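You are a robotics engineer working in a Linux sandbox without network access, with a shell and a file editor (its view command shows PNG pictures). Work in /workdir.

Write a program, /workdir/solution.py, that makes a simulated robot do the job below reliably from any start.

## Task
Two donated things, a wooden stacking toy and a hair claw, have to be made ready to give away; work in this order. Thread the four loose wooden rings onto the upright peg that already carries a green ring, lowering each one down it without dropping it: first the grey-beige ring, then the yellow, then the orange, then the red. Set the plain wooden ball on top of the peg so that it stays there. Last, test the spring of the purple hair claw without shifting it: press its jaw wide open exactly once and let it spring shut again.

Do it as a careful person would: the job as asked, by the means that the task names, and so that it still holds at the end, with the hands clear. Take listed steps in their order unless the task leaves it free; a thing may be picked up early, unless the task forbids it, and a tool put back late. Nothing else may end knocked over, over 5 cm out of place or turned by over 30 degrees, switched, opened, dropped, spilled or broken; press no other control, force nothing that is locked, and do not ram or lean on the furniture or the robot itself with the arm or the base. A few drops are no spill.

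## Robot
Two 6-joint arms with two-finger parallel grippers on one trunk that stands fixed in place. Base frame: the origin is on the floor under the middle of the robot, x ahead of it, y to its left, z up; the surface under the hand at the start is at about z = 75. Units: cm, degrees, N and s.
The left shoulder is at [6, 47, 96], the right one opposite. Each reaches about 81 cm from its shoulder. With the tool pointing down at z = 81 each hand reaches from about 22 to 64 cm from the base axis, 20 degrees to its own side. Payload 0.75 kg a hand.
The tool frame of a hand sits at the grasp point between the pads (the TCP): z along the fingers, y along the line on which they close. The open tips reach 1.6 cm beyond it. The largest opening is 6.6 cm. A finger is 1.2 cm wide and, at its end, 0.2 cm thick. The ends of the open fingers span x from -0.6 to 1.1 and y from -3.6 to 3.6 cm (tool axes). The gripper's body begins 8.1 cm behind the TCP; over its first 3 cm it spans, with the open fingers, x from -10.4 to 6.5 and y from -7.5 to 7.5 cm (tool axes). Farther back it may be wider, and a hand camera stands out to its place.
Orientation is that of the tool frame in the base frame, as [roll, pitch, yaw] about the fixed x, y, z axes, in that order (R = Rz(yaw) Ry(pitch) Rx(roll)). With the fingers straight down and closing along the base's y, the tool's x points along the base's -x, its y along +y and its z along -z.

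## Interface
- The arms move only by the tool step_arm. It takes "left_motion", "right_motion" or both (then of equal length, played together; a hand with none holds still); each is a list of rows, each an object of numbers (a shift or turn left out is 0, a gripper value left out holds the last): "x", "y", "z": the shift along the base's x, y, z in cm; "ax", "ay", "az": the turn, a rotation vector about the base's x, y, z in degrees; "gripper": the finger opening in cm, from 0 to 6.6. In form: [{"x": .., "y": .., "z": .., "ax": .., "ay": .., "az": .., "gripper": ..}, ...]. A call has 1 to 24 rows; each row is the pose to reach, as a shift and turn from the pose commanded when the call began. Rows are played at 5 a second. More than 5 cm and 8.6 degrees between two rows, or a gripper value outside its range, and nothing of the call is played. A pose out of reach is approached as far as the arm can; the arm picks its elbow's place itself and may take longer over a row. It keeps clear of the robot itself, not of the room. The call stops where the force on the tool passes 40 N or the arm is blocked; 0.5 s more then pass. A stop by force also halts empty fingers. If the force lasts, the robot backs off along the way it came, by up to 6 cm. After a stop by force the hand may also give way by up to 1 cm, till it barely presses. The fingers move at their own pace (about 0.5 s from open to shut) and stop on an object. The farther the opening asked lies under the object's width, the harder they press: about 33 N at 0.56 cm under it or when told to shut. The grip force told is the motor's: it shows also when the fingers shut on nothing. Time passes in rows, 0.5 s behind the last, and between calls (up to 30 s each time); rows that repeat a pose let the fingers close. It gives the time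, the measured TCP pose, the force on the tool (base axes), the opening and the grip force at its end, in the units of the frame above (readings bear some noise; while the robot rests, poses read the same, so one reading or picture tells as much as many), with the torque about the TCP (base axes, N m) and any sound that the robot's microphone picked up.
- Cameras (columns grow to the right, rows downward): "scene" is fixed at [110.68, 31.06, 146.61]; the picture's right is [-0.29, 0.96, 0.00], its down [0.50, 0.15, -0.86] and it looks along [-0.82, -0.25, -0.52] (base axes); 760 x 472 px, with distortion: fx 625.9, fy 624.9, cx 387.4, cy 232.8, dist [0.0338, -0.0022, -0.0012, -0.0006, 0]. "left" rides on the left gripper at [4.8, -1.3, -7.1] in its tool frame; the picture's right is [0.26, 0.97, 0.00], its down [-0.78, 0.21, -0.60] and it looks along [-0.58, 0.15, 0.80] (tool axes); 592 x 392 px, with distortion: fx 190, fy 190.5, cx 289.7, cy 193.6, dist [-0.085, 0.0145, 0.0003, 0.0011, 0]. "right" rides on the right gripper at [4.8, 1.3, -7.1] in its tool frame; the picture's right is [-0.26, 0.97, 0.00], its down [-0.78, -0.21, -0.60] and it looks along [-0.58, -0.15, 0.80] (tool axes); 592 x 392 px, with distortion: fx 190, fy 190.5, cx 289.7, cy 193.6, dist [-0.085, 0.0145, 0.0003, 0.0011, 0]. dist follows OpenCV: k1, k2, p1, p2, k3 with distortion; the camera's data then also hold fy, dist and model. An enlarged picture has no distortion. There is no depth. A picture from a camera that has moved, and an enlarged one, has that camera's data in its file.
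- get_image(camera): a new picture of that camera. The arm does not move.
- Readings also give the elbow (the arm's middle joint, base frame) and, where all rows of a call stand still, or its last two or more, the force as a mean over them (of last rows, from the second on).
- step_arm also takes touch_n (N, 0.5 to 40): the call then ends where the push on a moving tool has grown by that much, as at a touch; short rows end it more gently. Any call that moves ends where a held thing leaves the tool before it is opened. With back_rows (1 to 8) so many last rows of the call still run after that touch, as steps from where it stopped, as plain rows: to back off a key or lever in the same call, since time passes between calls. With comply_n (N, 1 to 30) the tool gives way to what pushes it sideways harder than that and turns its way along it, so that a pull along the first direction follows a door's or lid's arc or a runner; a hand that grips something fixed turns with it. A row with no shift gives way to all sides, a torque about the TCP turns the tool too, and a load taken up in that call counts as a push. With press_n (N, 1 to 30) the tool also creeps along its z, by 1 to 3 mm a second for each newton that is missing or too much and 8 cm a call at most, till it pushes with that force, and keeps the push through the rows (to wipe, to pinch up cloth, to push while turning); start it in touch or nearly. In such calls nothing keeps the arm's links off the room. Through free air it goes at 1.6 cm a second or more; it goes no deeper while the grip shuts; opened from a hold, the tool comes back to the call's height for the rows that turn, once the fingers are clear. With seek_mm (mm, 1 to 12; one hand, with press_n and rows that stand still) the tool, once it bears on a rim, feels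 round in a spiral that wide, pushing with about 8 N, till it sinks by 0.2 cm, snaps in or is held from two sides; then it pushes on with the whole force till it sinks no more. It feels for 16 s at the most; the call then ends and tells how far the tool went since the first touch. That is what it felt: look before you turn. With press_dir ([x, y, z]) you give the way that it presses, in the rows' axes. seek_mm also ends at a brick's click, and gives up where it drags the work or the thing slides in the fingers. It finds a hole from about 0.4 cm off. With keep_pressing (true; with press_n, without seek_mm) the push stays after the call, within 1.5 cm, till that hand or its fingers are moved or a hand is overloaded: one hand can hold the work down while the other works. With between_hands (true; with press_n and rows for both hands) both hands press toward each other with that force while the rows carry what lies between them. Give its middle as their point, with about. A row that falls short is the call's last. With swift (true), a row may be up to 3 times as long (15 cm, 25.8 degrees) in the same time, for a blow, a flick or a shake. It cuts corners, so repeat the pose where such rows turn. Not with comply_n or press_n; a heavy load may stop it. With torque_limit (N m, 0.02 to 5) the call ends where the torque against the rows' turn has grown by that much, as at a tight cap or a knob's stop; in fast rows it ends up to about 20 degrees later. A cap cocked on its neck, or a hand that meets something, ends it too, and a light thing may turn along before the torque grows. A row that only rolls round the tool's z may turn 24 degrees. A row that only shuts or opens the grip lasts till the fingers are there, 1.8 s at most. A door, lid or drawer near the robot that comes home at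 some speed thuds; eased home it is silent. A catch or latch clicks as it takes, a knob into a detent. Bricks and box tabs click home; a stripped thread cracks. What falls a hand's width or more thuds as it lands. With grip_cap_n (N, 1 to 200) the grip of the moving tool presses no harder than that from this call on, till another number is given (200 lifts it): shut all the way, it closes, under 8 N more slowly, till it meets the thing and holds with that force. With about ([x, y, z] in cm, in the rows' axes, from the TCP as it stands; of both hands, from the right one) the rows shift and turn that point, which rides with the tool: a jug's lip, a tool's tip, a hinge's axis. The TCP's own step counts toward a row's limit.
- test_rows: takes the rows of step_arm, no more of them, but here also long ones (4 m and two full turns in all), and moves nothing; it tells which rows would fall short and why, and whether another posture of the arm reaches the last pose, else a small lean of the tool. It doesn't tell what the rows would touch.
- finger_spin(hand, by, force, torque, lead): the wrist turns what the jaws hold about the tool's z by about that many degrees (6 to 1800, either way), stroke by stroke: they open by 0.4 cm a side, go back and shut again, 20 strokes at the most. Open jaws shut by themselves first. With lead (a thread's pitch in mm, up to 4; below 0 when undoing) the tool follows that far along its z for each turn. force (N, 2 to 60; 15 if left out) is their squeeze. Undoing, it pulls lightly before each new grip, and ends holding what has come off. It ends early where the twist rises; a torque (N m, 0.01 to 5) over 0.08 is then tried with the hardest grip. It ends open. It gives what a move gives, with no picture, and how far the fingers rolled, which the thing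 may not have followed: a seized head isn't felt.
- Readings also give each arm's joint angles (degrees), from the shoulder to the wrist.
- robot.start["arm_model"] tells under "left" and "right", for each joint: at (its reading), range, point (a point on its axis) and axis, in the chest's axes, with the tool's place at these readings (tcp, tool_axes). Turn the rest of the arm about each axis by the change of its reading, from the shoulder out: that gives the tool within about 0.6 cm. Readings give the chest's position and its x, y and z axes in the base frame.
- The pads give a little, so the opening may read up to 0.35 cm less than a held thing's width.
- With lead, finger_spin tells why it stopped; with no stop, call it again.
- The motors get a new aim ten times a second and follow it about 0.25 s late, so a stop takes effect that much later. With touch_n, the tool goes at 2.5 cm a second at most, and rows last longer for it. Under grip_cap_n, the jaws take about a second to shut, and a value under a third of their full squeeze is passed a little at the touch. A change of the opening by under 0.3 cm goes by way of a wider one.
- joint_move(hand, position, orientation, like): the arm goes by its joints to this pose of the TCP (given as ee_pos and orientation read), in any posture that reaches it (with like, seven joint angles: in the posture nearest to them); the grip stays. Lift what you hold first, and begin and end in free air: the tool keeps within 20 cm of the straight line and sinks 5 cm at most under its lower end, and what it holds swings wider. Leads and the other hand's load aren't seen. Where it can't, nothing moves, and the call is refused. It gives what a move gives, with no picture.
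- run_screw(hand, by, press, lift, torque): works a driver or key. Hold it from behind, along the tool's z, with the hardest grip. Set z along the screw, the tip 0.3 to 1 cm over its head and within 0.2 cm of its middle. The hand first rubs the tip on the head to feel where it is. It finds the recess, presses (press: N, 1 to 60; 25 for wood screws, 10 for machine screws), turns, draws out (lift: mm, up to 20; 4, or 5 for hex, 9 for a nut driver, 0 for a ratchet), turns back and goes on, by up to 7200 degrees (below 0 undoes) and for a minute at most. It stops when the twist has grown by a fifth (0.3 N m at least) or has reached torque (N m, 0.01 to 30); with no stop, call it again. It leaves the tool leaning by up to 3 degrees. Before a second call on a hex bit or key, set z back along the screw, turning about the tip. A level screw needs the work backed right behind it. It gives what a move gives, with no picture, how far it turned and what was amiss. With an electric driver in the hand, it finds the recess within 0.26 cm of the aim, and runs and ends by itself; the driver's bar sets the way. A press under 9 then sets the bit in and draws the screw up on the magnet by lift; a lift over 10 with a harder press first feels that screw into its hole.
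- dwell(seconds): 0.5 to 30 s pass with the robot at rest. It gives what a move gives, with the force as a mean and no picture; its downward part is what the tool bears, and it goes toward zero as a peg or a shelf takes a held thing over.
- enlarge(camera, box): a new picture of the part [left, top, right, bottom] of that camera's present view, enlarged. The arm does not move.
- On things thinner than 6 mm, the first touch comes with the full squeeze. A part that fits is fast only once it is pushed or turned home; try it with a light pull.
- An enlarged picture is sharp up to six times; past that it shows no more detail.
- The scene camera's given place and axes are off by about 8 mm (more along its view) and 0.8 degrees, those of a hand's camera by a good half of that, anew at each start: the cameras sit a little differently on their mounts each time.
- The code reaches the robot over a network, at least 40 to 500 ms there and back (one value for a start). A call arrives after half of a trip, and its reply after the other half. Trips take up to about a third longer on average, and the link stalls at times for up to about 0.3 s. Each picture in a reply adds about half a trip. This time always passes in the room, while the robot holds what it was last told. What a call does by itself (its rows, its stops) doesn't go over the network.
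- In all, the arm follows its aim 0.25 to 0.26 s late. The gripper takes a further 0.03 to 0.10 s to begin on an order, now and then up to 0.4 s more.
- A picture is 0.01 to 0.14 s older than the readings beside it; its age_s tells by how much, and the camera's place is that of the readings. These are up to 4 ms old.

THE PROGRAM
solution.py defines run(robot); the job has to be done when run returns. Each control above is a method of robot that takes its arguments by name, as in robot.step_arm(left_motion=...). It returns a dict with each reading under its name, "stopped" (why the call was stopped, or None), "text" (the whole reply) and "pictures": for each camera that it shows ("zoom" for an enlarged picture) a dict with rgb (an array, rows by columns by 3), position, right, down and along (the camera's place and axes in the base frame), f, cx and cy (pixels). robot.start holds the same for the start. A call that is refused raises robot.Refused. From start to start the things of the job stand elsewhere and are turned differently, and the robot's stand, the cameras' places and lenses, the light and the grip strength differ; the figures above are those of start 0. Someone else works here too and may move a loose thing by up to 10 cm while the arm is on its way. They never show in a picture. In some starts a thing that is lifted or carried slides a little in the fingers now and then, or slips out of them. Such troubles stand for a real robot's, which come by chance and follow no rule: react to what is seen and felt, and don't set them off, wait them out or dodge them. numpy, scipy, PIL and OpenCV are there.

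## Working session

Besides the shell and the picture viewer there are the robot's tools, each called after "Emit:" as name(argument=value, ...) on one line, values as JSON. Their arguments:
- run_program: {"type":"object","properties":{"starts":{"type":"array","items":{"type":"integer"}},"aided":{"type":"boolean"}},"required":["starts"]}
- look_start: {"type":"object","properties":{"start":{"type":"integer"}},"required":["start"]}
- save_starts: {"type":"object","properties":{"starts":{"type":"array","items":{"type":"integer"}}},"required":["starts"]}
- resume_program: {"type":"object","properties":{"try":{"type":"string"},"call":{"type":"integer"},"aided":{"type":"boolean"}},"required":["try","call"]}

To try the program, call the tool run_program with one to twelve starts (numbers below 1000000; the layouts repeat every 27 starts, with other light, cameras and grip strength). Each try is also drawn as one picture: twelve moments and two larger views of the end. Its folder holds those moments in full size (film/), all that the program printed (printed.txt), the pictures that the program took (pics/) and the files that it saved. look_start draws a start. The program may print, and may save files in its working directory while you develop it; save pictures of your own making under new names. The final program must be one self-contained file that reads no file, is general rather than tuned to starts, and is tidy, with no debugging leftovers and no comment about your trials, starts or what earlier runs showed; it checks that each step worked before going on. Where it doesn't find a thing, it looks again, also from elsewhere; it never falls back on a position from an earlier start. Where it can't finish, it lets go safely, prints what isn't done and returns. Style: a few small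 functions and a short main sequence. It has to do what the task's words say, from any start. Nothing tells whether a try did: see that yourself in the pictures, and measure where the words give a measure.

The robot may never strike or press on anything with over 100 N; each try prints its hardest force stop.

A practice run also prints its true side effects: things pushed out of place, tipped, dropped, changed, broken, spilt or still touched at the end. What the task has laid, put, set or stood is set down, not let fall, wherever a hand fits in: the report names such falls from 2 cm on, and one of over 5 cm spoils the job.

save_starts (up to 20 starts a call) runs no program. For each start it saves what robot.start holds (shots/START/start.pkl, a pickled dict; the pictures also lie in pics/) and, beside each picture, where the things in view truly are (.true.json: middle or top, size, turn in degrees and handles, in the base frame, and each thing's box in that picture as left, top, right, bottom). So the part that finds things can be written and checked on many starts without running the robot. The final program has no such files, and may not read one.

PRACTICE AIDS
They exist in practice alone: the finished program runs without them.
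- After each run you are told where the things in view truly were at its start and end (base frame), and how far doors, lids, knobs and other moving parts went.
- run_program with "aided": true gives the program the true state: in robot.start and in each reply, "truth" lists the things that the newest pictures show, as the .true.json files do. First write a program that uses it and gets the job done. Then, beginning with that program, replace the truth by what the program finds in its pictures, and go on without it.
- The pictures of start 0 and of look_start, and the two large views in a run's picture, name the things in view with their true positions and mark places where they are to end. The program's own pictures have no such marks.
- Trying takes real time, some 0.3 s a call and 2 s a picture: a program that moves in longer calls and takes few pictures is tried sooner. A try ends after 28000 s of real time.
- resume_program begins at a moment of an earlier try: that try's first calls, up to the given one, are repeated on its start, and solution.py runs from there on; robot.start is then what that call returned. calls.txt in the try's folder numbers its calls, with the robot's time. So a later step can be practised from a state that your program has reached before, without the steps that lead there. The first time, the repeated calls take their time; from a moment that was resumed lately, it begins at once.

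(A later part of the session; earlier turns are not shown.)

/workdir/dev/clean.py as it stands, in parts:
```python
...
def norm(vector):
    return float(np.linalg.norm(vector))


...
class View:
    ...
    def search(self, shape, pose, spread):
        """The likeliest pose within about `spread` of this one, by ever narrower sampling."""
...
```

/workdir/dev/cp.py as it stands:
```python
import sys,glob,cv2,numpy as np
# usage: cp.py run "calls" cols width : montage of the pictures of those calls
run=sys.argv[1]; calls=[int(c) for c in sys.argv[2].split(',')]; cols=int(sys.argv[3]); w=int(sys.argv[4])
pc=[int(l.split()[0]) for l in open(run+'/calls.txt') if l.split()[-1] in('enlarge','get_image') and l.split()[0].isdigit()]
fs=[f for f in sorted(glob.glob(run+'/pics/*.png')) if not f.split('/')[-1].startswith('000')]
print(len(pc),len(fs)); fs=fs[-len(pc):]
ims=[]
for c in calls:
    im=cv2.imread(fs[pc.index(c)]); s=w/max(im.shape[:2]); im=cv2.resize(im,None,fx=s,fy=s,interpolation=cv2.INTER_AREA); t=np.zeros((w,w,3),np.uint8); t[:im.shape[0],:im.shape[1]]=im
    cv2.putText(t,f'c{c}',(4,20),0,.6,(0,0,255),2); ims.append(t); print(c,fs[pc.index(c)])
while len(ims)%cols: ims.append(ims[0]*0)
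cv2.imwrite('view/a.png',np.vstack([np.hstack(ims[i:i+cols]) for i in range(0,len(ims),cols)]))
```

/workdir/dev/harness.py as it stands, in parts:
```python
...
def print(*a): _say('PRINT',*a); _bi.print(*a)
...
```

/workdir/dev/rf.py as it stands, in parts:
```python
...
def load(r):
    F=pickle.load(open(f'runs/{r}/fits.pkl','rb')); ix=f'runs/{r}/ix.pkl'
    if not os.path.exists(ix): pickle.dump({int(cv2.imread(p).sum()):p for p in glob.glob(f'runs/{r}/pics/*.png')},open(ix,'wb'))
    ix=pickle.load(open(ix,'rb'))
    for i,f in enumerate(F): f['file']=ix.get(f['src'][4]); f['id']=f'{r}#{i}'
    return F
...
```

```bash
cd /workdir; python3 dev/cp.py runs/032_start221 "184,211,229,244,287,299,346,359" 4 320 >/dev/null; python3 -c "
import cv2,numpy as np
a=cv2.imread('view/a.png'); cv2.imwrite('view/a.png',np.vstack([a[:215],a[320:535]]))"; head -5 runs/032_start221/out.txt | cut -c1-150; python3 - <<'E'
import glob,re,numpy as np,pickle
L=pickle.load(open('runs/032_start221/log.pkl','rb')); print(L[1][0],L[1][2]['left_ee_pos'],L[1][2]['left_joint angles'],L[1][2]['time']); print([t for t in L[184][2]['truth'] if 'ball' in t['name']])
D=[]
for p in sorted(glob.glob('runs/0[23][1-8]_*/out.txt')):
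    if p[5:8] in('023','025'): continue
    on=False
    for l in open(p):
        if '> pick' in l: cur=l.split()[4]
        if '> lower' in l: on=True; c=np.zeros(3); m=0; h=0
        elif on and ('< lower' in l or 'PRINT' in l): on=False; D.append((round(m,2),round(h,2),cur,p[5:-8]))
        elif on and 'fit#' in l and ' ok ' in l:
            d=np.array(re.search(r' d \[([^\]]*)\]',l)[1].split(),float)
            if ' peg ' in l: c+=d; m=max(m,float(np.hypot(*c[:2])))
            else: h=max(h,float(np.linalg.norm(d)))
print(len(D),sorted(D)[-8:]); print(sorted(D,key=lambda d:d[1])[-5:]); print(sorted(d for d in D if d[2]=='ball')[-5:])
E
```

```text
  2     3s > survey
  2     3s   fit#0 peg share 0.89 like 0.87 ok d [0.41 0.22 0.35] [ 0.6 -1.2 -0. ] err [-0.19  0.02  0.35] true [39.8, -26.6, 81.3] tilt 0
  2     3s   fit#1 grey-beige share 0.97 like 0.98 ok d [ 0.38 -0.01  0.12] [-0.9  0.7 -0. ] err [-0.02  0.09  0.14] true [51.2, -21.7, 75.9] tilt 0
  2     3s   fit#2 yellow share 1.00 like 1.00 ok d [ 0.11  0.06 -0.06] [-0.3  0.4 -0. ] err [-0.29  0.06 -0.04] true [42.0, -18.0, 75.9] tilt 0
  2     3s   fit#3 orange share 1.00 like 1.00 ok d [ 0.18 -0.04 -0.17] [0. 0. 0.] err [-0.52 -0.34 -0.15] true [35.5, -36.5, 75.9] tilt 0
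joint_move [38.37, 45.95, 107.07] [2.0, -5.6, 0.0, 94.4, -0.2, 92.9, 1.8] 2.6
[{'name': 'wooden ball', 'centre': [54.6, -11.4, 77.2], 'size': [4.6, 4.6, 4.5], 'yaw': 157.0, 'tilt': 59, 'foot_top_z': [73.3, 81.0]}]
186 [(0.74, 0.01, 'orange', '022_start21'), (0.78, 0.07, 'red', '021_start16'), (0.8, 0.02, 'orange', '022_start20'), (0.83, 0.08, 'red', '022_start15'), (0.84, 0.01, 'yellow', '021_start16'), (1.02, 0.03, 'orange', '022_start15'), (1.18, 0.02, 'orange', '021_start16'), (2.87, 0.73, 'ball', '032_start221')]
[(0.35, 0.09, 'red', '028_start121'), (0.48, 0.11, 'red', '024_start34'), (0.25, 0.12, 'red', '028_start123'), (0.09, 0.22, 'yellow', '032_start225'), (2.87, 0.73, 'ball', '032_start221')]
[(0.47, 0.02, 'ball', '024_start33'), (0.49, 0.01, 'ball', '021_start12'), (0.62, 0.04, 'ball', '022_start19'), (0.68, 0.03, 'ball', '022_start10'), (2.87, 0.73, 'ball', '032_start221')]
```

View /workdir/view/a.png

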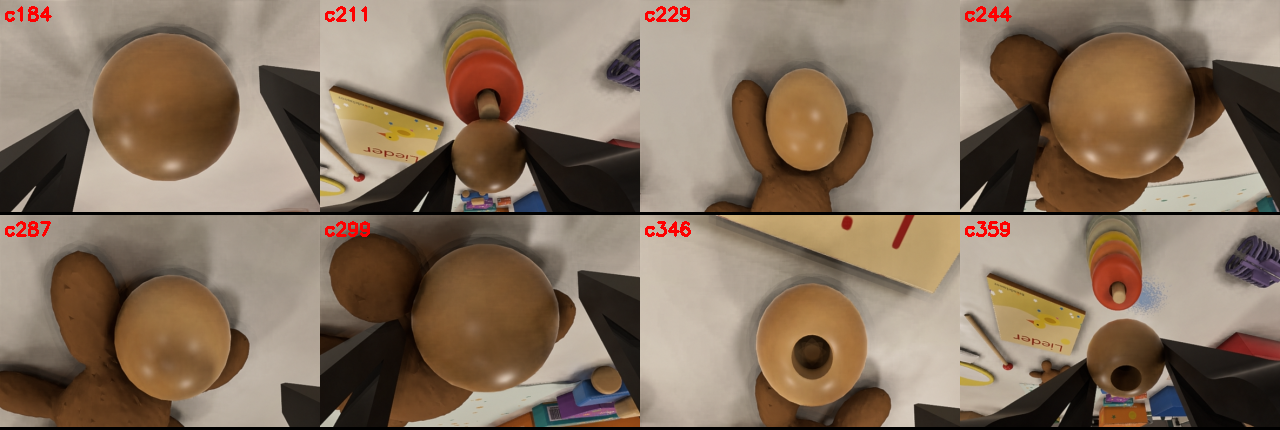

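```bash
cd /workdir && cat dev/core.py
```

```text
"""Thread the rings and the ball onto the stacking peg, then test the hair claw's spring.

Things are found by fitting their outlines to pictures. The right hand does the work and is
guided by its own camera, which is calibrated on the fingertips and on the upright peg.
Lengths are in cm, angles in degrees.
"""
from collections import namedtuple
from contextlib import suppress
from itertools import cycle, product

import cv2
import numpy as np
from scipy.spatial.transform import Rotation

UP = np.array([0.0, 0.0, 1.0])
TABLE_Z, CARRY_Z, OPEN = 75.0, 96.5, 6.6
RING_RADIUS = {"grey-beige": 3.2, "yellow": 2.9, "orange": 2.7, "red": 2.45}
RING_HEIGHT, HOLE_RADIUS, BALL_RADIUS, PEG_HEIGHT = 1.85, 0.85, 2.35, 12.6
# How far above the table each thing's origin lies: the peg's tip, the claw's hinge, the others' middle.
HEIGHT = {"peg": PEG_HEIGHT, **dict.fromkeys(RING_RADIUS, RING_HEIGHT / 2), "ball": 2.2, "claw": 3.1}
# Lowest and highest hue, saturation and brightness, with the table as white.
COLOURS = {"grey-beige": [(28, 0.07, 0.35), (80, 0.38, 1.3)], "green": [(35, 0.04, 0.2), (120, 0.4, 0.98)],
           "yellow": [(40, 0.5, 0.35), (60, 1, 2)], "orange": [(17, 0.44, 0.35), (31, 1, 2)],
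           "red": [(2, 0.36, 0.3), (17, 1, 2)], "wood": [(22, 0.2, 0.35), (46, 0.72, 2)],
           "ball": [(24.5, 0.26, 0.12), (43, 0.78, 2)], "purple": [(235, 0.1, 0.05), (320, 0.8, 1.2)],
           "black": [(0, 0, 0), (360, 1, 0.42)]}
GOOD_MATCH = 0.62
LEANS = range(5, 56, 5)
LOOKOUTS = [(28, -29, 103), (42, -12, 102), (26, -16, 102), (46, -34, 102), (28, -44, 102)]

Part = namedtuple("Part", "points colour hollow loose", defaults=(False, False))


class Failed(Exception):
    """A step that could not be done."""


# ---------------------------------------------------------------- geometry

def norm(vector):
    return float(np.linalg.norm(vector))


def unit(vector):
    return vector / np.linalg.norm(vector, axis=-1, keepdims=True)


def angle(a, b):
    return np.degrees(np.arctan2(norm(np.cross(a, b)), a @ b))


def turn(vector):
    return Rotation.from_rotvec(vector, degrees=True).as_matrix()


def hand_axes(toward, lean):
    """Fingers down, with their tips swung by `lean` toward a bearing; the camera looks that way."""
    return turn([0, 0, toward]) @ turn([0, -lean, 0]) @ np.diag([-1.0, 1.0, -1.0])


class Pose:
    def __init__(self, pos, axes=np.eye(3)):
        self.pos, self.axes = np.array(pos, float), axes

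    def __call__(self, points):
        return np.asarray(points) @ self.axes.T + self.pos

    def __matmul__(self, other):
        return Pose(self(other.pos), self.axes @ other.axes)

    def __add__(self, shift):
        return Pose(self.pos + shift, self.axes)

    def inverse(self):
        return Pose(-self.pos @ self.axes, self.axes.T)

    def moved(self, step):
        """Shifted by step[:3] and turned on the spot by step[3:]."""
        return Pose(self.pos + step[:3], turn(step[3:]) @ self.axes)

    def step_to(self, other):
        return np.r_[other.pos - self.pos, Rotation.from_matrix(other.axes @ self.axes.T).as_rotvec(degrees=True)]


def heading(pose):
    return np.degrees(np.arctan2(-pose.axes[0, 1], pose.axes[1, 1]))


def upright(pose):
    return Pose(pose.pos, turn([0, 0, heading(pose)]))


def overhead(pose):
    return pose + UP * max(0, CARRY_Z - pose.pos[2])


def poised(hand, height=None, behind=0):
    """The hand drawn up and back, to the carrying height if no other is given, with its camera still on the spot."""
    way = hand.axes @ hand_axes(0, 20)[2]
    return hand + way / way[2] * (height or CARRY_Z - hand.pos[2]) + turn([0, 0, heading(hand)]) @ [-behind, 0, 0]


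# ---------------------------------------------------------------- shapes: lists of convex parts, the uppermost first

def lathe(radius, low, high, rounding):
    """Surface points of an upright cylinder with rounded edges."""
    around = np.linspace(0, 2 * np.pi, 96, endpoint=False)
    arc = np.linspace(0, np.pi / 2, 1 + int(12 * rounding ** 0.5))
    radii, rise = radius - rounding * (1 - np.cos(arc)), rounding * (1 - np.sin(arc))
    return np.concatenate([np.c_[r * np.cos(around), r * np.sin(around), np.full(96, z)]
                           for r, z in zip(np.r_[radii, radii], np.r_[low + rise, high - rise])])


def ring_shape(name):
    half = RING_HEIGHT / 2
    return [Part(lathe(HOLE_RADIUS, half, half, 0), name, hollow=True),
            Part(lathe(RING_RADIUS[name], -half, half, 0.56), name)]


def seat(count):
    """The top of the stack, from the peg's tip, with so many rings above the green one."""
    return 1.8 + (1 + count) * RING_HEIGHT - PEG_HEIGHT


def peg_shape(stacked):
    """The peg, from its tip, with these things above the green ring. They have play on it."""
    discs = [(3.4, "green")] + [(RING_RADIUS[name], name) for name in stacked if name != "ball"]
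    rings = [Part(lathe(radius, seat(i - 1), seat(i), 0.56), colour, loose=True)
             for i, (radius, colour) in enumerate(discs)]
    level = seat(len(discs) - 1)
    top = Part(lathe(0.6, level - 0.3, 0, 0.38), "wood")
    if "ball" in stacked:
        top = Part(BALL_SHAPE[0].points + (level + HEIGHT["ball"]) * UP, "wood")
    return [top, *rings[::-1], Part(lathe(3.6, -PEG_HEIGHT, seat(-1), 0.56), "green")]


def finger_shape(width, length):
    """The last `length` cm of both fingers, in the tool frame."""
    tip = np.array([[-0.1, -0.01, 1.6], [0.864, -0.01, 1.6], [0.864, 0.23, 1.6], [-0.1, 0.23, 1.6]])
    flare = np.array([[-0.337, 0.089, -1], [0.209, 0.089, -1], [0.209, 0.412, -1], [-0.337, 0.412, -1]])
    finger = np.r_[tip, tip + length * flare] + [0, width / 2, 0]
    return [Part(finger * [1, side, 1], "black") for side in (1, -1)]


def claw_shape():
    """The shut claw as one lump, from the middle of its hinge, which runs along y."""
    bends = np.array([(1.57, 4.08, -0.5), (2.05, 4.08, -1.6), (1.56, 4.08, -2.66), (0.3, 4.08, -2.8)])
    rib = (bends[:, None] + lathe(0.27, -0.27, 0.27, 0.27)[::13]).reshape(-1, 3)
    quarter = np.r_[rib, [(0.52, 4.47, 0.22), (0.52, 4.47, -0.22), (1.25, 2, 1.17), (1.1, 2, 1.3)]]
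    return [Part(np.concatenate([quarter * [x, y, 1] for x in (1, -1) for y in (1, -1)]), "purple")]


CLAW_SHAPE = claw_shape()
BALL_SHAPE = [Part(lathe(BALL_RADIUS, -BALL_RADIUS, BALL_RADIUS, BALL_RADIUS), "ball")]
# Balls (x, y, z, radius) that cover the open hand, in the tool frame.
HAND_BULK = np.array([(x, side * y, z, r) for side in (1, -1) for x, y, z, r in
                      [(0.4, 3.4, 1.2, 0.5), (0.3, 3.9, -0.5, 1), (0.2, 4.5, -2.5, 1.6), (0, 5.1, -4.5, 2.3),
                       (0, 5.1, -7, 2.2), (0, 5.5, -10, 2.8), (0, 2, -10, 3.3)]]
                     + [(5.4, 1.4, -7.9, 1.7), (-7.5, 0, -12.5, 3.8), (0, 0, -15, 3.5)])


# ---------------------------------------------------------------- seeing

def table_colour(rgb):
    pixels = rgb[::3, ::3].reshape(-1, 3).astype(np.float32)
    pale = pixels[pixels.min(1) > np.maximum(0.62 * pixels.max(1), 55)]
    if len(pale) < 100:
        return np.float32([200, 200, 200])
    return np.median(pale[pale.sum(1) >= np.percentile(pale.sum(1), 30)], axis=0)


def sample(image, pixels):
    flat = pixels.reshape(len(pixels), -1, 2).astype(np.float32)
    values = cv2.remap(image, flat, None, cv2.INTER_LINEAR, borderMode=cv2.BORDER_REPLICATE)
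    return values.reshape(pixels.shape[:-1] + image.shape[2:])


class View:
    """A picture, the pose of its camera and the parts that stand in the way."""

    def __init__(self, picture, pose, tint, in_front=()):
        self.pose = pose
        self.focal = np.array([picture["f"], picture.get("fy", picture["f"])])
        self.centre = np.array([picture["cx"], picture["cy"]])
        self.rgb = picture["rgb"]
        if "dist" in picture:
            lens = np.r_[np.c_[np.diag(self.focal), self.centre], [UP]]
            self.rgb = cv2.undistort(self.rgb, lens, np.array(picture["dist"], float))
        white = tint * table_colour(self.rgb).sum() / tint.sum()
        balanced = cv2.GaussianBlur(self.rgb.astype(np.float32), (0, 0), 0.7) / white
        self.hsv = cv2.cvtColor(balanced, cv2.COLOR_RGB2HSV)
        self.lab = cv2.cvtColor(0.75 * balanced, cv2.COLOR_RGB2Lab) * np.float32([1, 1.5, 1.5])
        self.masks = {name: cv2.inRange(self.hsv, *np.array(limits, float)) / np.float32(255)
                      for name, limits in COLOURS.items()}
        self.hidden = np.ones(self.rgb.shape[:2], np.uint8)
        self.hidden[4:-4, 4:-4] = 0
        for points in in_front:
            self.cover(self.hidden, points)
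        self.fill_claw()

    def fill_claw(self):
        """Paint over the gaps between the claw's teeth, so that it has one plain outline."""
        mask = cv2.medianBlur(np.uint8(self.masks["purple"]) & (1 - self.hidden), 3)
        mask = cv2.morphologyEx(mask, cv2.MORPH_CLOSE, np.ones((3, 3)))
        for patch in cv2.findContours(mask, cv2.RETR_EXTERNAL, cv2.CHAIN_APPROX_SIMPLE)[0]:
            if cv2.contourArea(patch) > 250:
                cv2.fillConvexPoly(self.masks["purple"], cv2.convexHull(patch), 1)
                cv2.fillConvexPoly(self.lab, cv2.convexHull(patch), (30, 40, -40))

    def project(self, points):
        local = self.pose.inverse()(points)
        return local[..., :2] / np.maximum(local[..., 2:], 0.5) * self.focal + self.centre

    def scale(self, place):
        """Pixels to the centimetre at this place."""
        return self.focal[0] / norm(place - self.pose.pos)

    def cover(self, mask, points):
        hull = cv2.convexHull(np.round(self.project(points)).astype(np.int32))
        cv2.fillConvexPoly(mask, hull, 1)
        cv2.polylines(mask, [hull], True, 1, 4)

    def outline(self, shape, pose):
        """Points along the shape's outline: place, outward normal in the picture, part, whether in sight."""
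        covered, found = np.zeros_like(self.hidden), []
        for index, part in enumerate(shape):
            points = pose(part.points)
            hull = cv2.convexHull(self.project(points).astype(np.float32), returnPoints=False)[:, 0]
            corners = points[np.r_[hull, hull[0]]]
            sides = np.diff(self.project(corners), axis=0) + 1e-9
            run = np.r_[0, np.cumsum(np.hypot(*sides.T))]
            stops = np.linspace(0, run[-1], int(np.clip(run[-1] / 4, 20, 100)), endpoint=False)
            places = np.stack([np.interp(stops, run, column) for column in corners.T], axis=1)
            normals = unit(sides[np.searchsorted(run, stops, "right") - 1, ::-1]) * [1, -1]
            free = sample(covered, self.project(places)) == 0
            found.append((places[free], normals[free] * (-1 if part.hollow else 1), np.full(free.sum(), index)))
            if not part.hollow:
                self.cover(covered, points)
        places, normals, parts = (np.concatenate(column) for column in zip(*found))
        return places, normals, parts, sample(self.hidden, self.project(places)) == 0

    def likeness(self, shape, pose, steps, margin, unseen=0.25):
        """For each step from the pose: how well the right colour ends within `margin` of the outline."""
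        places, normals, parts, _ = self.outline(shape, pose)
        moved = (places - pose.pos) @ turn(steps[:, 3:]).transpose(0, 2, 1) + (pose.pos + steps[:, :3])[:, None]
        pixels = self.project(moved)
        across = normals * max(1.5, margin * self.scale(places.mean(0)))
        contrast = np.linalg.norm(sample(self.lab, pixels - across) - sample(self.lab, pixels + across), axis=2)
        score = np.minimum(contrast / 14, 1)
        for index in np.unique(parts):
            score[:, parts == index] *= sample(self.masks[shape[index].colour], (pixels - across)[:, parts == index])
        return np.nanmean(np.where(sample(self.hidden, pixels), unseen, score), axis=1)

    def search(self, shape, pose, spread):
        """The likeliest pose within about `spread` of this one, by ever narrower sampling."""
        random, covariance = np.random.default_rng(0), np.diag(spread ** 2)
        for margin in (0.5, 0.45, 0.35, 0.25, 0.18, 0.12, 0.08):
            steps = random.multivariate_normal(np.zeros(6), covariance, 1200)
            steps[:200] *= 0.3
            best = steps[np.argsort(-self.likeness(shape, pose, steps, margin))[:30]]
            pose, covariance = pose.moved(best[0]), np.cov(best.T) + np.diag((0.03 * spread) ** 2)
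        return pose

    def edges(self, pixels, normals, colours, reach):
        """How far along each normal the colour ends at a clear edge, and whether there is one."""
        offsets = np.arange(-reach - 1.5, reach + 1.6, 0.5)
        lines = pixels[:, None] + offsets[:, None] * normals[:, None]
        along = (normals[:, ::-1] * [1, -1])[:, None]
        profile = sum(sample(self.lab, lines + shift * along) for shift in (-1, 0, 1)) / 3
        slope = np.linalg.norm(profile[:, 4:] - profile[:, :-4], axis=2)
        before, here, after, offsets = slope[:, :-2], slope[:, 1:-1], slope[:, 2:], offsets[3:-3]
        peaks = here * (here >= before) * (here >= after) * np.exp(-0.5 * (offsets / reach) ** 2)
        for colour in set(colours):
            peaks[colours == colour] *= 0.4 + 0.6 * sample(self.masks[colour], lines[colours == colour, :-6])
        exact = offsets + 0.25 * (after - before) / np.maximum(2 * here - before - after, 1e-6)
        chosen = np.arange(len(pixels)), peaks.argmax(1)
        return exact[chosen], here[chosen] * (peaks[chosen] > 0) > 1.5

    def refine(self, shape, pose, expected, spread):
        """Lay the outline on the picture's edges. Gives the pose and the share of the outline that agrees."""
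        colours = np.array([part.colour for part in shape])
        plays = np.zeros((len(shape), 2))  # how far each part lies off the shape's axis
        prior = np.r_[spread, np.repeat([0.06 if part.loose else 1e-4 for part in shape], 2)] ** -2
        for reach in np.geomspace(max(5, 0.2 * self.scale(pose.pos)), 2, 7).clip(2.5):
            shifted = [part._replace(points=part.points + [*play, 0]) for part, play in zip(shape, plays)]
            places, normals, parts, seen = self.outline(shifted, pose)
            if seen.sum() < np.clip(0.3 * len(seen), 12, 40):
                return pose, 0.0
            places, normals, parts = places[seen], normals[seen], parts[seen]
            pixels, local = self.project(places), pose.inverse()(places)
            gaps, clear = self.edges(pixels, normals, colours[parts], reach)
            slopes = np.stack([((self.project(pose.moved(step)(local)) - pixels) * normals).sum(1) * 1e3
                               for step in np.eye(6) * 1e-3], axis=1)
            slopes = np.hstack([slopes] + [slopes[:, :2] * (parts == i)[:, None] for i in range(len(shape))])
            step, back = np.zeros(len(prior)), np.r_[pose.step_to(expected), -plays.ravel()]
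            for _ in range(6):
                weighted = slopes.T * (clear / (1 + ((gaps - slopes @ step) * 6 / reach) ** 2))
                step = np.linalg.solve(weighted @ slopes + np.diag(prior), weighted @ gaps + prior * back)
            pose, plays = pose.moved(step[:6]), plays + step[6:].reshape(-1, 2)
        agree = clear & (abs(gaps - slopes @ step) < max(1, 0.03 * self.scale(pose.pos)))
        return pose, float(agree.mean())

    def match(self, shape, expected, shift, tilt=3):
        """The shape's best pose within about `shift` of the expected one, and how well it matches (0 to 1)."""
        tilt = 0.01 if shape is BALL_SHAPE else tilt
        spread = np.r_[np.broadcast_to(shift, 3), tilt, tilt, 15 if shape is CLAW_SHAPE else 0.01]
        best = expected, 0.0
        for scope in (0, [1, 1, 0.3, 0.3, 0.3, 1], 1):
            guess = self.search(shape, expected, spread * scope) if scope else expected
            pose, share = self.refine(shape, guess, expected, spread)
            if share:
                score = (2 * share + self.likeness(shape, pose, np.zeros((1, 6)), 0.25, np.nan)[0]) / 3
                best = max(best, (pose, score), key=lambda match: match[1])
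            if best[1] > 0.95:
                break
        return best

    def fit(self, shape, expected, shift, least=GOOD_MATCH):
        """The shape's pose near the expected one, or None where the picture does not show it."""
        pose, score = self.match(shape, expected, shift)
        return pose if score > least else None

    def find(self, shape, height):
        """Search the whole table within reach for a shape whose origin lies `height` above it."""
        grid = np.arange(-4, 4, 0.4)
        steps = np.array([(x, y, 0, 0, 0, 0) for x in grid for y in grid])
        spots, yaws = [], (0, 45, 90, 135) if shape is CLAW_SHAPE else (0,)
        for x, y, yaw in product(range(18, 76, 8), range(-54, 20, 8), yaws):
            cell = Pose([x, y, TABLE_Z + height], turn([0, 0, yaw]))
            if sample(self.masks[shape[0].colour] * (1 - self.hidden), self.project(cell.pos + steps[:, :3])).any():
                scores = self.likeness(shape, cell, steps, 0.45)
                spots.append((scores.max(), cell.moved(steps[scores.argmax()])))
        for score, spot in sorted(spots, key=lambda spot: -spot[0])[:3]:
            pose = self.fit(shape, spot, 0.6, 0.8 if shape is BALL_SHAPE else 0.7) if score > 0.4 else None
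            if pose:
                return pose
        return None


# ---------------------------------------------------------------- moving

class Arm:
    """One arm: its pose, its camera and moves that make up for the friction in its joints."""

    def __init__(self, robot, side):
        self.robot, self.side, self.reading = robot, side, robot.start
        model = robot.start["arm_model"][side]
        joints = np.array([model["point"][i] for i in (1, 3, 5)] + [model["tcp"]])
        self.shoulder = joints[0] + robot.start["chest position"]
        self.links = np.linalg.norm(np.diff(joints, axis=0), axis=1)
        self.stoop = angle(joints[1] - joints[0], UP) + model["range"][1][1] - model["at"][1]  # the upper arm's limit
        self.skew = np.eye(3)  # turns the hand's axes as read into the true ones
        first = robot.start["pictures"][side]
        self.tints = [unit(table_colour(first["rgb"]))]  # the table's colour in each picture so far
        self.mount = self.pose.inverse() @ camera_pose(first)

    @property
    def pose(self):
        axes = Rotation.from_euler("xyz", self.reading[self.side + "_orientation"], degrees=True).as_matrix()
        return Pose(self.reading[self.side + "_ee_pos"], self.skew @ axes)

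    @property
    def width(self):
        return self.reading[self.side + "_width"]

    @property
    def tint(self):
        return np.median(self.tints, axis=0)

    def bearing(self, place):
        return np.degrees(np.arctan2(*(place - self.shoulder)[1::-1]))

    def twist(self, pose):
        """How far the hand at this pose is turned from facing away from the shoulder."""
        return (heading(pose) - self.bearing(pose.pos) + 180) % 360 - 180

    def joints(self, pose):
        """A point on each joint's axis, and those axes, with the hand at this pose."""
        upper, fore, hand = self.links
        fingers = self.skew.T @ pose.axes[:, 2]
        wrist = pose.pos - hand * fingers
        span, outward = norm(wrist - self.shoulder), unit(wrist - self.shoulder)
        level = unit(np.cross(UP, outward))
        along = (span ** 2 + upper ** 2 - fore ** 2) / (2 * span)
        elbow = self.shoulder + along * outward + max(upper ** 2 - along ** 2, 4) ** 0.5 * np.cross(outward, level)
        forearm = unit(wrist - elbow)
        return (np.array([self.shoulder, self.shoulder, elbow, wrist, wrist, wrist]),
                np.array([UP, level, level, forearm, unit(np.cross(forearm, fingers)), fingers]))

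    def strain(self, pose):
        """Zero for an easy pose; more with the arm stretched or the wrist straight; infinite out of reach."""
        points, axes = self.joints(pose)
        slack = min(self.links[:2].sum() - norm(points[3] - self.shoulder),
                    (self.stoop - angle(points[2] - self.shoulder, UP)) * 0.7)
        bend = angle(axes[3], axes[5])
        if slack < 1 or not 15 < bend < 120 or angle(axes[2], axes[4]) > 110 or angle(axes[4], pose.axes[:, 1]) > 155:
            return np.inf
        return max(0, 3.5 - slack) + max(0, 35 - bend) / 6

    def jacobian(self, pose):
        points, axes = self.joints(pose)
        return np.r_[np.radians(np.cross(axes, pose.pos - points)).T, axes.T]

    def turns(self, pose, step):
        """How far each joint turns for this step."""
        return np.linalg.lstsq(self.jacobian(pose), step, rcond=None)[0]

    def lead(self, pose, step, less):
        """How far the command has to run ahead for the joints to follow this step."""
        levers = np.hypot(*(pose.pos - self.joints(pose)[0]).T[:2])
        play = (np.array([0.12, 0.019 * levers[1], 0.014 * levers[2], 0.15, 0.1, 0]) - less).clip(0)
        return self.jacobian(pose) @ (play * np.clip(self.turns(pose, step) / 0.1, -1, 1))

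    def rows(self, steps):
        keys = "x", "y", "z", "ax", "ay", "az"
        return [dict(zip(keys, np.r_[step[:3], step[3:] @ self.skew].tolist())) for step in steps]

    def command(self, control, **arguments):
        try:
            self.reading = control(**arguments)
        except self.robot.Refused as refusal:
            raise Failed(f"a move was refused: {refusal}") from refusal
        if self.reading["stopped"]:
            raise Failed(f"the arm was stopped: {self.reading['stopped']}")

    def play(self, steps, widths=()):
        rows = self.rows(steps)
        for row, width in zip(rows, widths):
            row["gripper"] = float(width)
        self.command(self.robot.step_arm, **{self.side + "_motion": rows})

    def move(self, goal, pace=2.5, less=0):
        """Go straight to the goal at `pace` cm a row, with each joint's lead cut by `less`."""
        start = self.pose
        step = start.step_to(goal)
        count = int(max(norm(step[:3]) / pace, norm(step[3:]) / 5.5)) + 1
        if count > 19:
            self.move(start.moved(step / 2), pace)
            self.move(goal, pace * 1.1)
        else:
            parts = np.outer(np.minimum(np.arange(1, count + 4) / count, 1), step)
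            leads = np.array([np.zeros(6)] + [self.lead(start.moved(part), step, less) for part in parts])
            self.play([*(parts + (leads[:-1] + leads[1:]) / 2), step])

    def settle(self, goal, within=0.07, pace=1.0):
        """Move, and correct until the readings are that near the goal (twice that in height)."""
        less, before = 0, 0
        for _ in range(7):
            start = self.pose
            step = start.step_to(goal)
            if norm(step[:3] * [1, 1, 0.5]) < within:
                return
            turns = self.turns(start, step)
            less, before = less + np.minimum(0.3 * abs(turns), 0.07) * (turns * before < 0), turns
            self.move(goal, pace, less)
            if norm(step[:3]) > max(0.5, 7 * norm(self.pose.pos - start.pos)):
                raise Failed("the hand is held back")
        if norm(goal.pos - self.pose.pos) > within + 0.4:
            raise Failed("the hand does not come to rest at its place")

    def rise(self):
        if self.pose.pos[2] < CARRY_Z - 1.5:
            self.move(overhead(self.pose), 1.5)

    def travel(self, goal):
        """Go up, then across to above the goal, by the joints and with the wrist bent the usual way."""
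        self.rise()
        orientation = Rotation.from_matrix(self.skew.T @ goal.axes).as_euler("xyz", degrees=True)
        self.command(self.robot.joint_move, hand=self.side, position=overhead(goal).pos.tolist(),
                     orientation=orientation.tolist(), like=[float(self.bearing(goal.pos)), 0, 0, 100, 0, 60, 0])

    def meets_body(self, path, margin):
        """Ask the robot whether the arm would meet its body on this path, or within `margin` of the end."""
        beyond = [path[-1] + margin * np.array([x, y, -0.7]) for x, y in product((-1, 1), repeat=2)]
        rows = self.rows([self.pose.step_to(pose) for pose in path + beyond])
        with suppress(self.robot.Refused):
            return "body" in self.robot.test_rows(**{self.side + "_motion": rows})["text"]
        return False

    def grip(self, width, rows=1):
        widths = np.r_[np.linspace(self.width, width, rows + 1)[1:], [width] * 3].clip(0, OPEN)
        self.play(np.zeros((len(widths), 6)), widths)

    def picture(self, points=None):
        """A picture from the hand's camera, enlarged around these points if any are given."""
        if points is None:
            picture = self.robot.get_image(camera=self.side)["pictures"][self.side]
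        else:
            picture = enlarged(self.robot, self.side, self.pose @ self.mount, points)
        self.tints.append(unit(table_colour(picture["rgb"])))
        return picture

    def look(self, points=None):
        fingers = [self.pose(part.points) for part in finger_shape(self.width, 6)]
        return View(self.picture(points), self.pose @ self.mount, self.tint, fingers)


def camera_pose(picture):
    axes = np.array([picture["right"], picture["down"], picture["along"]]).T
    return Pose(picture["position"], Rotation.from_matrix(axes).as_matrix())


def extent(shape, pose, margin):
    """Points all round a shape, up to `margin` outside it."""
    points = pose(np.concatenate([part.points[::17] for part in shape]))
    return (points[:, None] + margin * np.r_[np.eye(3), -np.eye(3)]).reshape(-1, 3)


def enlarged(robot, camera, pose, points):
    lens = robot.start["pictures"][camera]
    local, size = pose.inverse()(points), np.array(lens["rgb"].shape[1::-1])
    pixels = local[:, :2] / np.maximum(local[:, 2:], 1) * lens["f"] + [lens["cx"], lens["cy"]]
    low = np.clip(pixels.min(0), 0, size - 60)
    box = np.r_[low, np.clip(pixels.max(0), low + 60, size)]
    return robot.enlarge(camera=camera, box=[int(edge) for edge in box])["pictures"]["zoom"]
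```

```bash
cd /workdir && cat dev/job.py
```

```text
# ---------------------------------------------------------------- knowing where things are

class Table:
    """Where each thing was last seen, what is on the peg and what is in the hand."""

    def __init__(self, robot, arm):
        self.robot, self.arm = robot, arm
        self.places, self.stacked, self.in_hand = {}, [], None
        self.tried = []  # the hand's poses at things so far
        self.lens = robot.start["pictures"]["scene"]
        self.offset = np.zeros(3)  # from where the fixed camera sees a thing to where the hand's camera does
        self.views = self.look_around()

    def shape(self, name):
        if name == "peg":
            return peg_shape(self.stacked)
        return {"ball": BALL_SHAPE, "claw": CLAW_SHAPE}.get(name) or ring_shape(name)

    def scene(self):
        corners = np.array([(x, y, TABLE_Z + 3) for x in (16, 70) for y in (-52, 14)])
        picture = enlarged(self.robot, "scene", camera_pose(self.lens), corners)
        return View(picture, camera_pose(self.lens) + self.offset, table_colour(self.lens["rgb"]))

    def look_around(self):
        """Views of the table without end: by turns from the fixed camera and from the hand at the next lookout."""
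        for place in cycle(np.array(LOOKOUTS)):
            yield self.scene()
            with suppress(Failed):
                self.arm.travel(Pose(place, hand_axes(self.arm.bearing(place), 12)))
            yield self.arm.look()

    def survey(self, view, names=HEIGHT):
        """Note where the view shows the things. True if any of them is at a new place."""
        moved = False
        for name in names:
            if name in self.stacked or name == self.in_hand:
                continue
            shape, known = self.shape(name), self.places.get(name)
            pose = known and view.fit(shape, known, 0.8) or view.find(shape, HEIGHT[name])
            if pose and not (known and norm(pose.pos - known.pos) < 2):
                self.places[name], moved = upright(pose), True
            for part in shape if pose else ():
                view.cover(view.hidden, pose(part.points))
        return moved

    def locate(self, name):
        """The thing's pose. If that is not known, search for it."""
        for _ in range(2 * len(LOOKOUTS)):
            if name not in self.places:
                self.survey(next(self.views))
        if name not in self.places:
            raise Failed(f"cannot find the {label(name)}")
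        return self.places[name]

    def see(self, name, shift, view=None):
        """Measure a thing with the hand's camera, within about `shift` of where it was last seen."""
        shape, expected = self.shape(name), self.places.pop(name)
        view = view or self.arm.look(extent(shape, expected, 0.5 + 1.5 * shift))
        pose = view.fit(shape, upright(expected), shift)
        if not pose:
            raise Failed(f"the {label(name)} is not where it was")
        self.places[name] = pose
        return pose

    def blocks(self, name):
        """A thing's bulk as upright blocks: half width, half length, radius added to both, and height."""
        if name == "peg":
            top = (0, 0, BALL_RADIUS, PEG_HEIGHT + 3) if "ball" in self.stacked else (0, 0, 0.6, PEG_HEIGHT)
            return [top, (0, 0, 3.6, PEG_HEIGHT + seat(len(self.stacked)))]
        if name == "claw":
            return [(2.3, 4.5, 0, 3.2), (1.3, 2, 0, 4.4)]
        return [(0, 0, RING_RADIUS.get(name, BALL_RADIUS), 2 * HEIGHT[name])]

    def clearance(self, hand, skip):
        """The gap between the hand at this pose and the nearest thing."""
        gaps = [np.inf]
        for name, pose in self.places.items():
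            balls = upright(pose).inverse()(hand(HAND_BULK[:, :3])) + HEIGHT[name] * UP
            for *half, radius, top in self.blocks(name) if name != skip else ():
                aside = np.hypot(*(abs(balls[:, :2]) - half).clip(0).T) - radius
                gaps.append(min(np.hypot(aside.clip(0), (balls[:, 2] - top).clip(0)) - HAND_BULK[:, 3]))
        return min(gaps)

    def easiest(self, name, paths):
        """Of these paths of the hand to a thing, one within easy reach, clear of other things and not tried in vain."""
        def cost(path):
            goal, strain = path[-1], max(map(self.arm.strain, path))
            if strain == np.inf:
                return strain
            crowding = max(0, 3 - min(self.clearance(hand, name) for hand in path[1:])) ** 2
            repeats = sum(norm(goal.step_to(hand) / [3, 3, 3, 20, 20, 20]) < 1 for hand in self.tried)
            slant = abs(angle(goal.axes[:, 2], -UP) - 20) / 10 + abs(self.arm.twist(goal)) / 100
            return strain + crowding + repeats + slant

        costs = np.array([cost(path) for path in paths])
        for margin, index in product((1, 0), np.argsort(costs)[:np.isfinite(costs).sum()]):
            if not self.arm.meets_body(paths[index], margin):
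                return paths[index]
        del self.places[name]
        raise Failed(f"the {label(name)} is out of reach")


def label(name):
    return name + " ring" if name in RING_RADIUS else name


# ---------------------------------------------------------------- the job

class Job:
    def __init__(self, robot):
        self.robot, self.arm = robot, Arm(robot, "right")
        self.table = Table(robot, self.arm)
        self.held = None  # the pose, in the tool frame, of the thing in the hand
        self.sources = {}  # for each thing taken up: the hand's pose then, and the height of the surface
        self.offers = 0  # how often the thing was brought to the peg with the present grip

    def prepare(self):
        left = Arm(self.robot, "left")
        left.reading = self.arm.reading
        if left.pose.pos[1] < 35:
            left.travel(Pose([38, 46, 108], hand_axes(0, 0)))
        self.face_peg(4, 14, 12)
        self.calibrate_mount()
        self.table.see("peg", 3)
        self.face_peg(1, 8, 20)
        self.calibrate_skew()

    def face_peg(self, behind, above, lean):
        tip = self.table.locate("peg").pos
        toward = self.arm.bearing(tip)
        self.arm.travel(Pose(tip + turn([0, 0, toward]) @ [-behind, 0, above], hand_axes(toward, lean)))

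    def calibrate_mount(self):
        """Find where the camera sits on the hand from the fingertips in its picture."""
        arm, spread = self.arm, np.array([0.6, 0.6, 0.7, 0.4, 0.4, 0.4])
        tips = arm.pose([(1.5, -4.6, 1.6), (1.5, 4.6, 1.6), (-1.5, 0, 1.6), (-1.5, -4.6, 1.6)])
        view = View(arm.picture(tips), arm.mount, arm.tint)
        shape, nominal = finger_shape(OPEN, 4), Pose([0, 0, 0])
        pose, share = view.refine(shape, view.search(shape, nominal, spread), nominal, spread)
        if share < 0.5:
            raise Failed("cannot make out the fingertips")
        arm.mount = pose.inverse() @ arm.mount

    def calibrate_skew(self):
        """Find how the hand is truly turned, from the upright peg seen at both ends of a sideways move."""
        arm, table, middle, seen = self.arm, self.table, self.arm.pose, []
        for side, shift in ((-5, 2), (5, 1)):
            arm.move(middle + side * middle.axes[:, 1])
            seen.append((arm.pose.pos, table.see("peg", shift)))
        (here, first), (there, second) = seen
        apparent = (first.pos - here) - (second.pos - there)
        axis = unit(first.axes[:, 2] + second.axes[:, 2])
        fix, _ = Rotation.align_vectors([UP, unit(there - here)], [axis, unit(apparent)], [5, 1])
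        if norm(fix.apply(apparent) - (there - here)) > 1.5 or fix.magnitude() > np.radians(14):
            raise Failed("two views of the peg disagree")
        arm.skew = fix.as_matrix() @ arm.skew
        table.places["peg"] = peg = Pose(there + fix.apply(second.pos - there))
        from_afar = table.scene().fit(table.shape("peg"), peg, [2, 2, 0.1])
        if from_afar:
            table.offset += peg.pos - from_afar.pos
            table.places = {"peg": peg}

    def straddle(self, name, choices, hand_at, behind=0):
        """Bring the open fingers round a thing: down to `behind` it, then forward, looking all the way.

        `choices` gives the possible axes of the hand for the thing's pose, `hand_at` the hand's pose for both.
        """
        arm, table = self.arm, self.table

        def path(pose, axes):
            goal = hand_at(pose, axes)
            return [poised(goal), *(poised(goal, height, behind) for height in (6, 2.4, 0.4)), goal]

        for _ in range(3):
            pose = table.locate(name)
            start, *_, goal = table.easiest(name, [path(pose, axes) for axes in choices(pose)])
            arm.travel(start)
            if not table.survey(table.scene()):
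                break
        table.tried.append(goal)
        stages = (2, 0.5, 2), (0.6, 0.2, 1.5), (0.3, 0.25, 0.5), (0.3, 0.12, 0.5)
        for stage, (shift, within, pace) in enumerate(stages, 1):
            arm.settle(path(table.see(name, shift), goal.axes)[stage], within, pace)
        if norm(hand_at(table.see(name, 0.3), goal.axes).pos - arm.pose.pos) > 0.4:
            raise Failed(f"the {label(name)} is not between the fingers")

    def pick(self, name):
        arm, table = self.arm, self.table

        def choices(pose):
            return [hand_axes(arm.bearing(pose.pos) + twist, lean) for twist in range(-150, 151, 10) for lean in LEANS]

        def grasp(pose, axes):
            depth = 0.6 if name == "ball" else 1.6 + (0.7 + 0.414 * axes[2, 0]) / axes[2, 2]
            return Pose(pose.pos - axes @ [0.45, 0, depth], axes)

        barely_fits = OPEN - 2 * RING_RADIUS.get(name, BALL_RADIUS) < 0.5
        self.straddle(name, choices, grasp, 2 if barely_fits else 0)
        pose = table.places.pop(name)
        table.in_hand, self.sources[name], self.offers = name, (arm.pose, pose.pos[2] - HEIGHT[name]), 0
        arm.grip(0, rows=6)
        self.held = arm.pose.inverse() @ pose
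        self.held.pos[1] = 0
        self.check_grip()
        arm.move(poised(arm.pose), 1.5)
        self.check_grip()

    def holds(self):
        name = self.table.in_hand
        return name and -0.8 < self.arm.width - 2 * RING_RADIUS.get(name, BALL_RADIUS) < 0.1

    def check_grip(self):
        if not self.holds():
            raise Failed(f"the {label(self.table.in_hand)} is not in the hand")

    def let_go(self):
        self.table.in_hand = None
        if self.arm.width < OPEN - 0.05:
            self.arm.grip(OPEN)
        self.arm.rise()

    def put_back(self):
        """Set the thing in the hand down where it was taken from."""
        name = self.table.in_hand
        hand, surface = self.sources[name]
        hand += (surface - (hand @ self.held)(self.table.shape(name)[-1].points)[:, 2].min()) * UP
        self.arm.travel(poised(hand))
        self.arm.settle(poised(hand, 2), 0.3, 2)
        self.arm.move(hand + 0.1 * UP, 0.5)
        self.let_go()

    def lean(self):
        """The hand's lean that holds the thing level."""
        up = self.held.axes[:, 2]
        return np.degrees(np.arctan2(-up[0], -up[2]))

    def over_peg(self, toward, gap, ahead=0):
        """The hand's pose that holds the thing level, its underside `gap` above the peg's tip and `ahead` beyond."""
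        name, peg, roll = self.table.in_hand, self.table.places["peg"], np.degrees(np.arcsin(self.held.axes[1, 2]))
        if not -10 < self.lean() < 62 or abs(roll) > 20:
            raise Failed(f"the {label(name)} sits askew in the hand")
        axes = turn([0, 0, toward]) @ turn([roll, 0, 0]) @ hand_axes(0, self.lean())
        place = peg(min(gap, 0) * UP) + turn([0, 0, toward]) @ [ahead - 0.1, 0, max(gap, 0)]
        return Pose(place - axes @ self.held(-HEIGHT[name] * UP), axes)

    def path_to_peg(self, toward):
        """The hand's poses for a far and a near look at the peg, then with the thing over its tip and on the stack."""
        extra, near = self.lean() - 25, 2 if self.table.in_hand == "ball" else 3
        stops = (6, -0.33 * extra), (2, near - 0.08 * extra), (0.6, 0), (seat(len(self.table.stacked)), 0)
        return [self.over_peg(toward, gap, ahead) for gap, ahead in stops]

    def heading_at_peg(self):
        """The straightest heading at which the arm can take the thing all the way down the peg."""
        bearing = self.arm.bearing(self.table.locate("peg").pos)
        for twist in sorted(range(-90, 91, 10), key=abs):
            path = self.path_to_peg(bearing + twist)
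            if max(map(self.arm.strain, path)) < np.inf and not self.arm.meets_body(path, 0.5):
                return bearing + twist
        raise Failed("the peg is out of reach")

    def look_past_load(self, margin):
        """Measure the thing in the hand, which may have slid. Gives a view of the peg beyond it."""
        arm, table = self.arm, self.table
        self.check_grip()
        shape, expected = table.shape(table.in_hand), arm.pose @ self.held
        view = arm.look(np.r_[extent(shape, expected, 1.5), extent(table.shape("peg"), table.places["peg"], margin)])
        pose, score = view.match(shape, expected, 0.3)
        if score < 0.9:
            slid, better = view.match(shape, expected, 0.7, tilt=14)
            if better > score + 0.07:
                pose, score = slid, better
        if score < 0.7:
            raise Failed(f"cannot make out the {label(table.in_hand)} in the hand")
        self.held = arm.pose.inverse() @ pose
        view.cover(view.hidden, pose(shape[-1].points))
        return view

    def align(self, toward):
        """Bring the hole of the thing in the hand just above the tip of the peg."""
        self.arm.travel(self.path_to_peg(toward)[0])
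        for stage, shift, within in ((1, 1.2, 0.3), (2, 0.3, 0.07)):
            self.table.see("peg", shift, self.look_past_load(0.5 + shift))
            self.arm.settle(self.path_to_peg(toward)[stage], within)
        self.follow_peg()
        self.arm.settle(self.path_to_peg(toward)[2], 0.13)

    def follow_peg(self):
        """Measure the peg again from close by, where most of it may be hidden."""
        table = self.table
        peg = self.look_past_load(0.8).fit(table.shape("peg"), table.places["peg"], 0.2)
        if not peg and table.survey(table.scene(), ["peg"]):
            raise Failed("the peg was moved")
        return peg or table.places["peg"]

    def lower(self, toward):
        """Put the thing over the peg's tip and guide it down to just above the stack."""
        arm, table = self.arm, self.table

        def sink(gap):
            for leeway in (0.85, 0.6):
                goal = self.over_peg(toward, gap)
                arm.move(goal, 0.5)
                short = arm.pose.pos[2] - goal.pos[2]
                if short > leeway:
                    raise Failed(f"the {label(table.in_hand)} does not go down the peg")
                if short < 0.4:
                    return

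        rest = seat(len(table.stacked)) + 0.25
        for gap in np.linspace(-1, rest, int((-1 - rest) / 2.8) + 2):
            sink(gap)
            table.places["peg"] = self.follow_peg()

    def is_seated(self, name, trust=0):
        """Look whether the stack is better matched with this thing on top than without, give or take `trust`."""
        arm, table = self.arm, self.table
        self.face_peg(4, 8, 18)
        peg, shapes = upright(table.places["peg"]), (table.shape("peg"), peg_shape(table.stacked + [name]))
        view = arm.look(extent(shapes[1], peg, 2))
        matches = [view.match(shape, peg, 1) for shape in shapes]
        if max(score for _, score in matches) < GOOD_MATCH:
            del table.places["peg"]
            raise Failed("the peg is not where it was")
        without, with_it = (score - angle(pose.axes[:, 2], UP) / 50 for pose, score in matches)
        if with_it + trust > without:
            table.places["peg"] = matches[1][0]
            table.stacked.append(name)
        return name in table.stacked

    def stack(self, name):
        """Put a thing on the peg, going on from wherever an earlier attempt left it."""
        if self.holds() and self.offers >= 2:
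            self.put_back()
        if not self.holds():
            self.let_go()
            if name in self.sources and self.is_seated(name):
                return
            self.pick(name)
        self.offers += 1
        toward = self.heading_at_peg()
        self.align(toward)
        self.lower(toward)
        self.let_go()
        if not self.is_seated(name, 0.05):
            raise Failed(f"the {label(name)} is not on the peg")

    def straddle_claw(self):
        """Put the fingertips on either side of the claw's wings, just above the hinge."""
        def choices(claw):
            return [hand_axes(heading(claw) + side, lean) for side in (90, -90) for lean in LEANS]

        def pinch(claw, axes):
            axes = turn([0, 0, (heading(claw) - heading(Pose(claw.pos, axes))) % 180 - 90]) @ axes
            return Pose(claw.pos + (0.55 - 0.46 * axes[2, 0]) * UP - axes @ [0.4, 0, 1.6], axes)

        self.let_go()
        self.straddle("claw", choices, pinch)
        self.arm.grip(3.6)

    def test_claw(self):
        """Squeeze the wings together once, and let them go. The squeeze is never repeated."""
        arm, table = self.arm, self.table
        persist(self.straddle_claw)
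        before = table.places["claw"]
        arm.grip(0)
        squeezed = arm.width
        arm.grip(OPEN, rows=9)
        after = table.see("claw", 0.6)
        self.let_go()
        if not 0.6 < squeezed < 1.3:
            raise Failed("the claw's jaw was not held wide open")
        if norm(after.pos - before.pos) > 1:
            raise Failed("the claw has shifted")

    def withdraw(self):
        """Leave nothing in the hand, and the hand clear of the table."""
        if self.holds():
            self.put_back()
        self.let_go()


def persist(step, *arguments):
    """Do a step, and take it up again where it goes wrong."""
    for left in range(7, -1, -1):
        try:
            return step(*arguments)
        except Failed as trouble:
            if not left:
                raise
            print(f"Trying again: {trouble}.")


def run(robot):
    job = Job(robot)
    order = [*RING_RADIUS, "ball"]
    try:
        persist(job.prepare)
        for name in order:
            persist(job.stack, name)
        job.test_claw()
    except Failed as trouble:
        left = [f"putting the {label(name)} on the peg" for name in order if name not in job.table.stacked]
        print(f"Not done: {', '.join(left + ['testing the claw'])} ({trouble}).")
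        with suppress(Failed):
            persist(job.withdraw)
```

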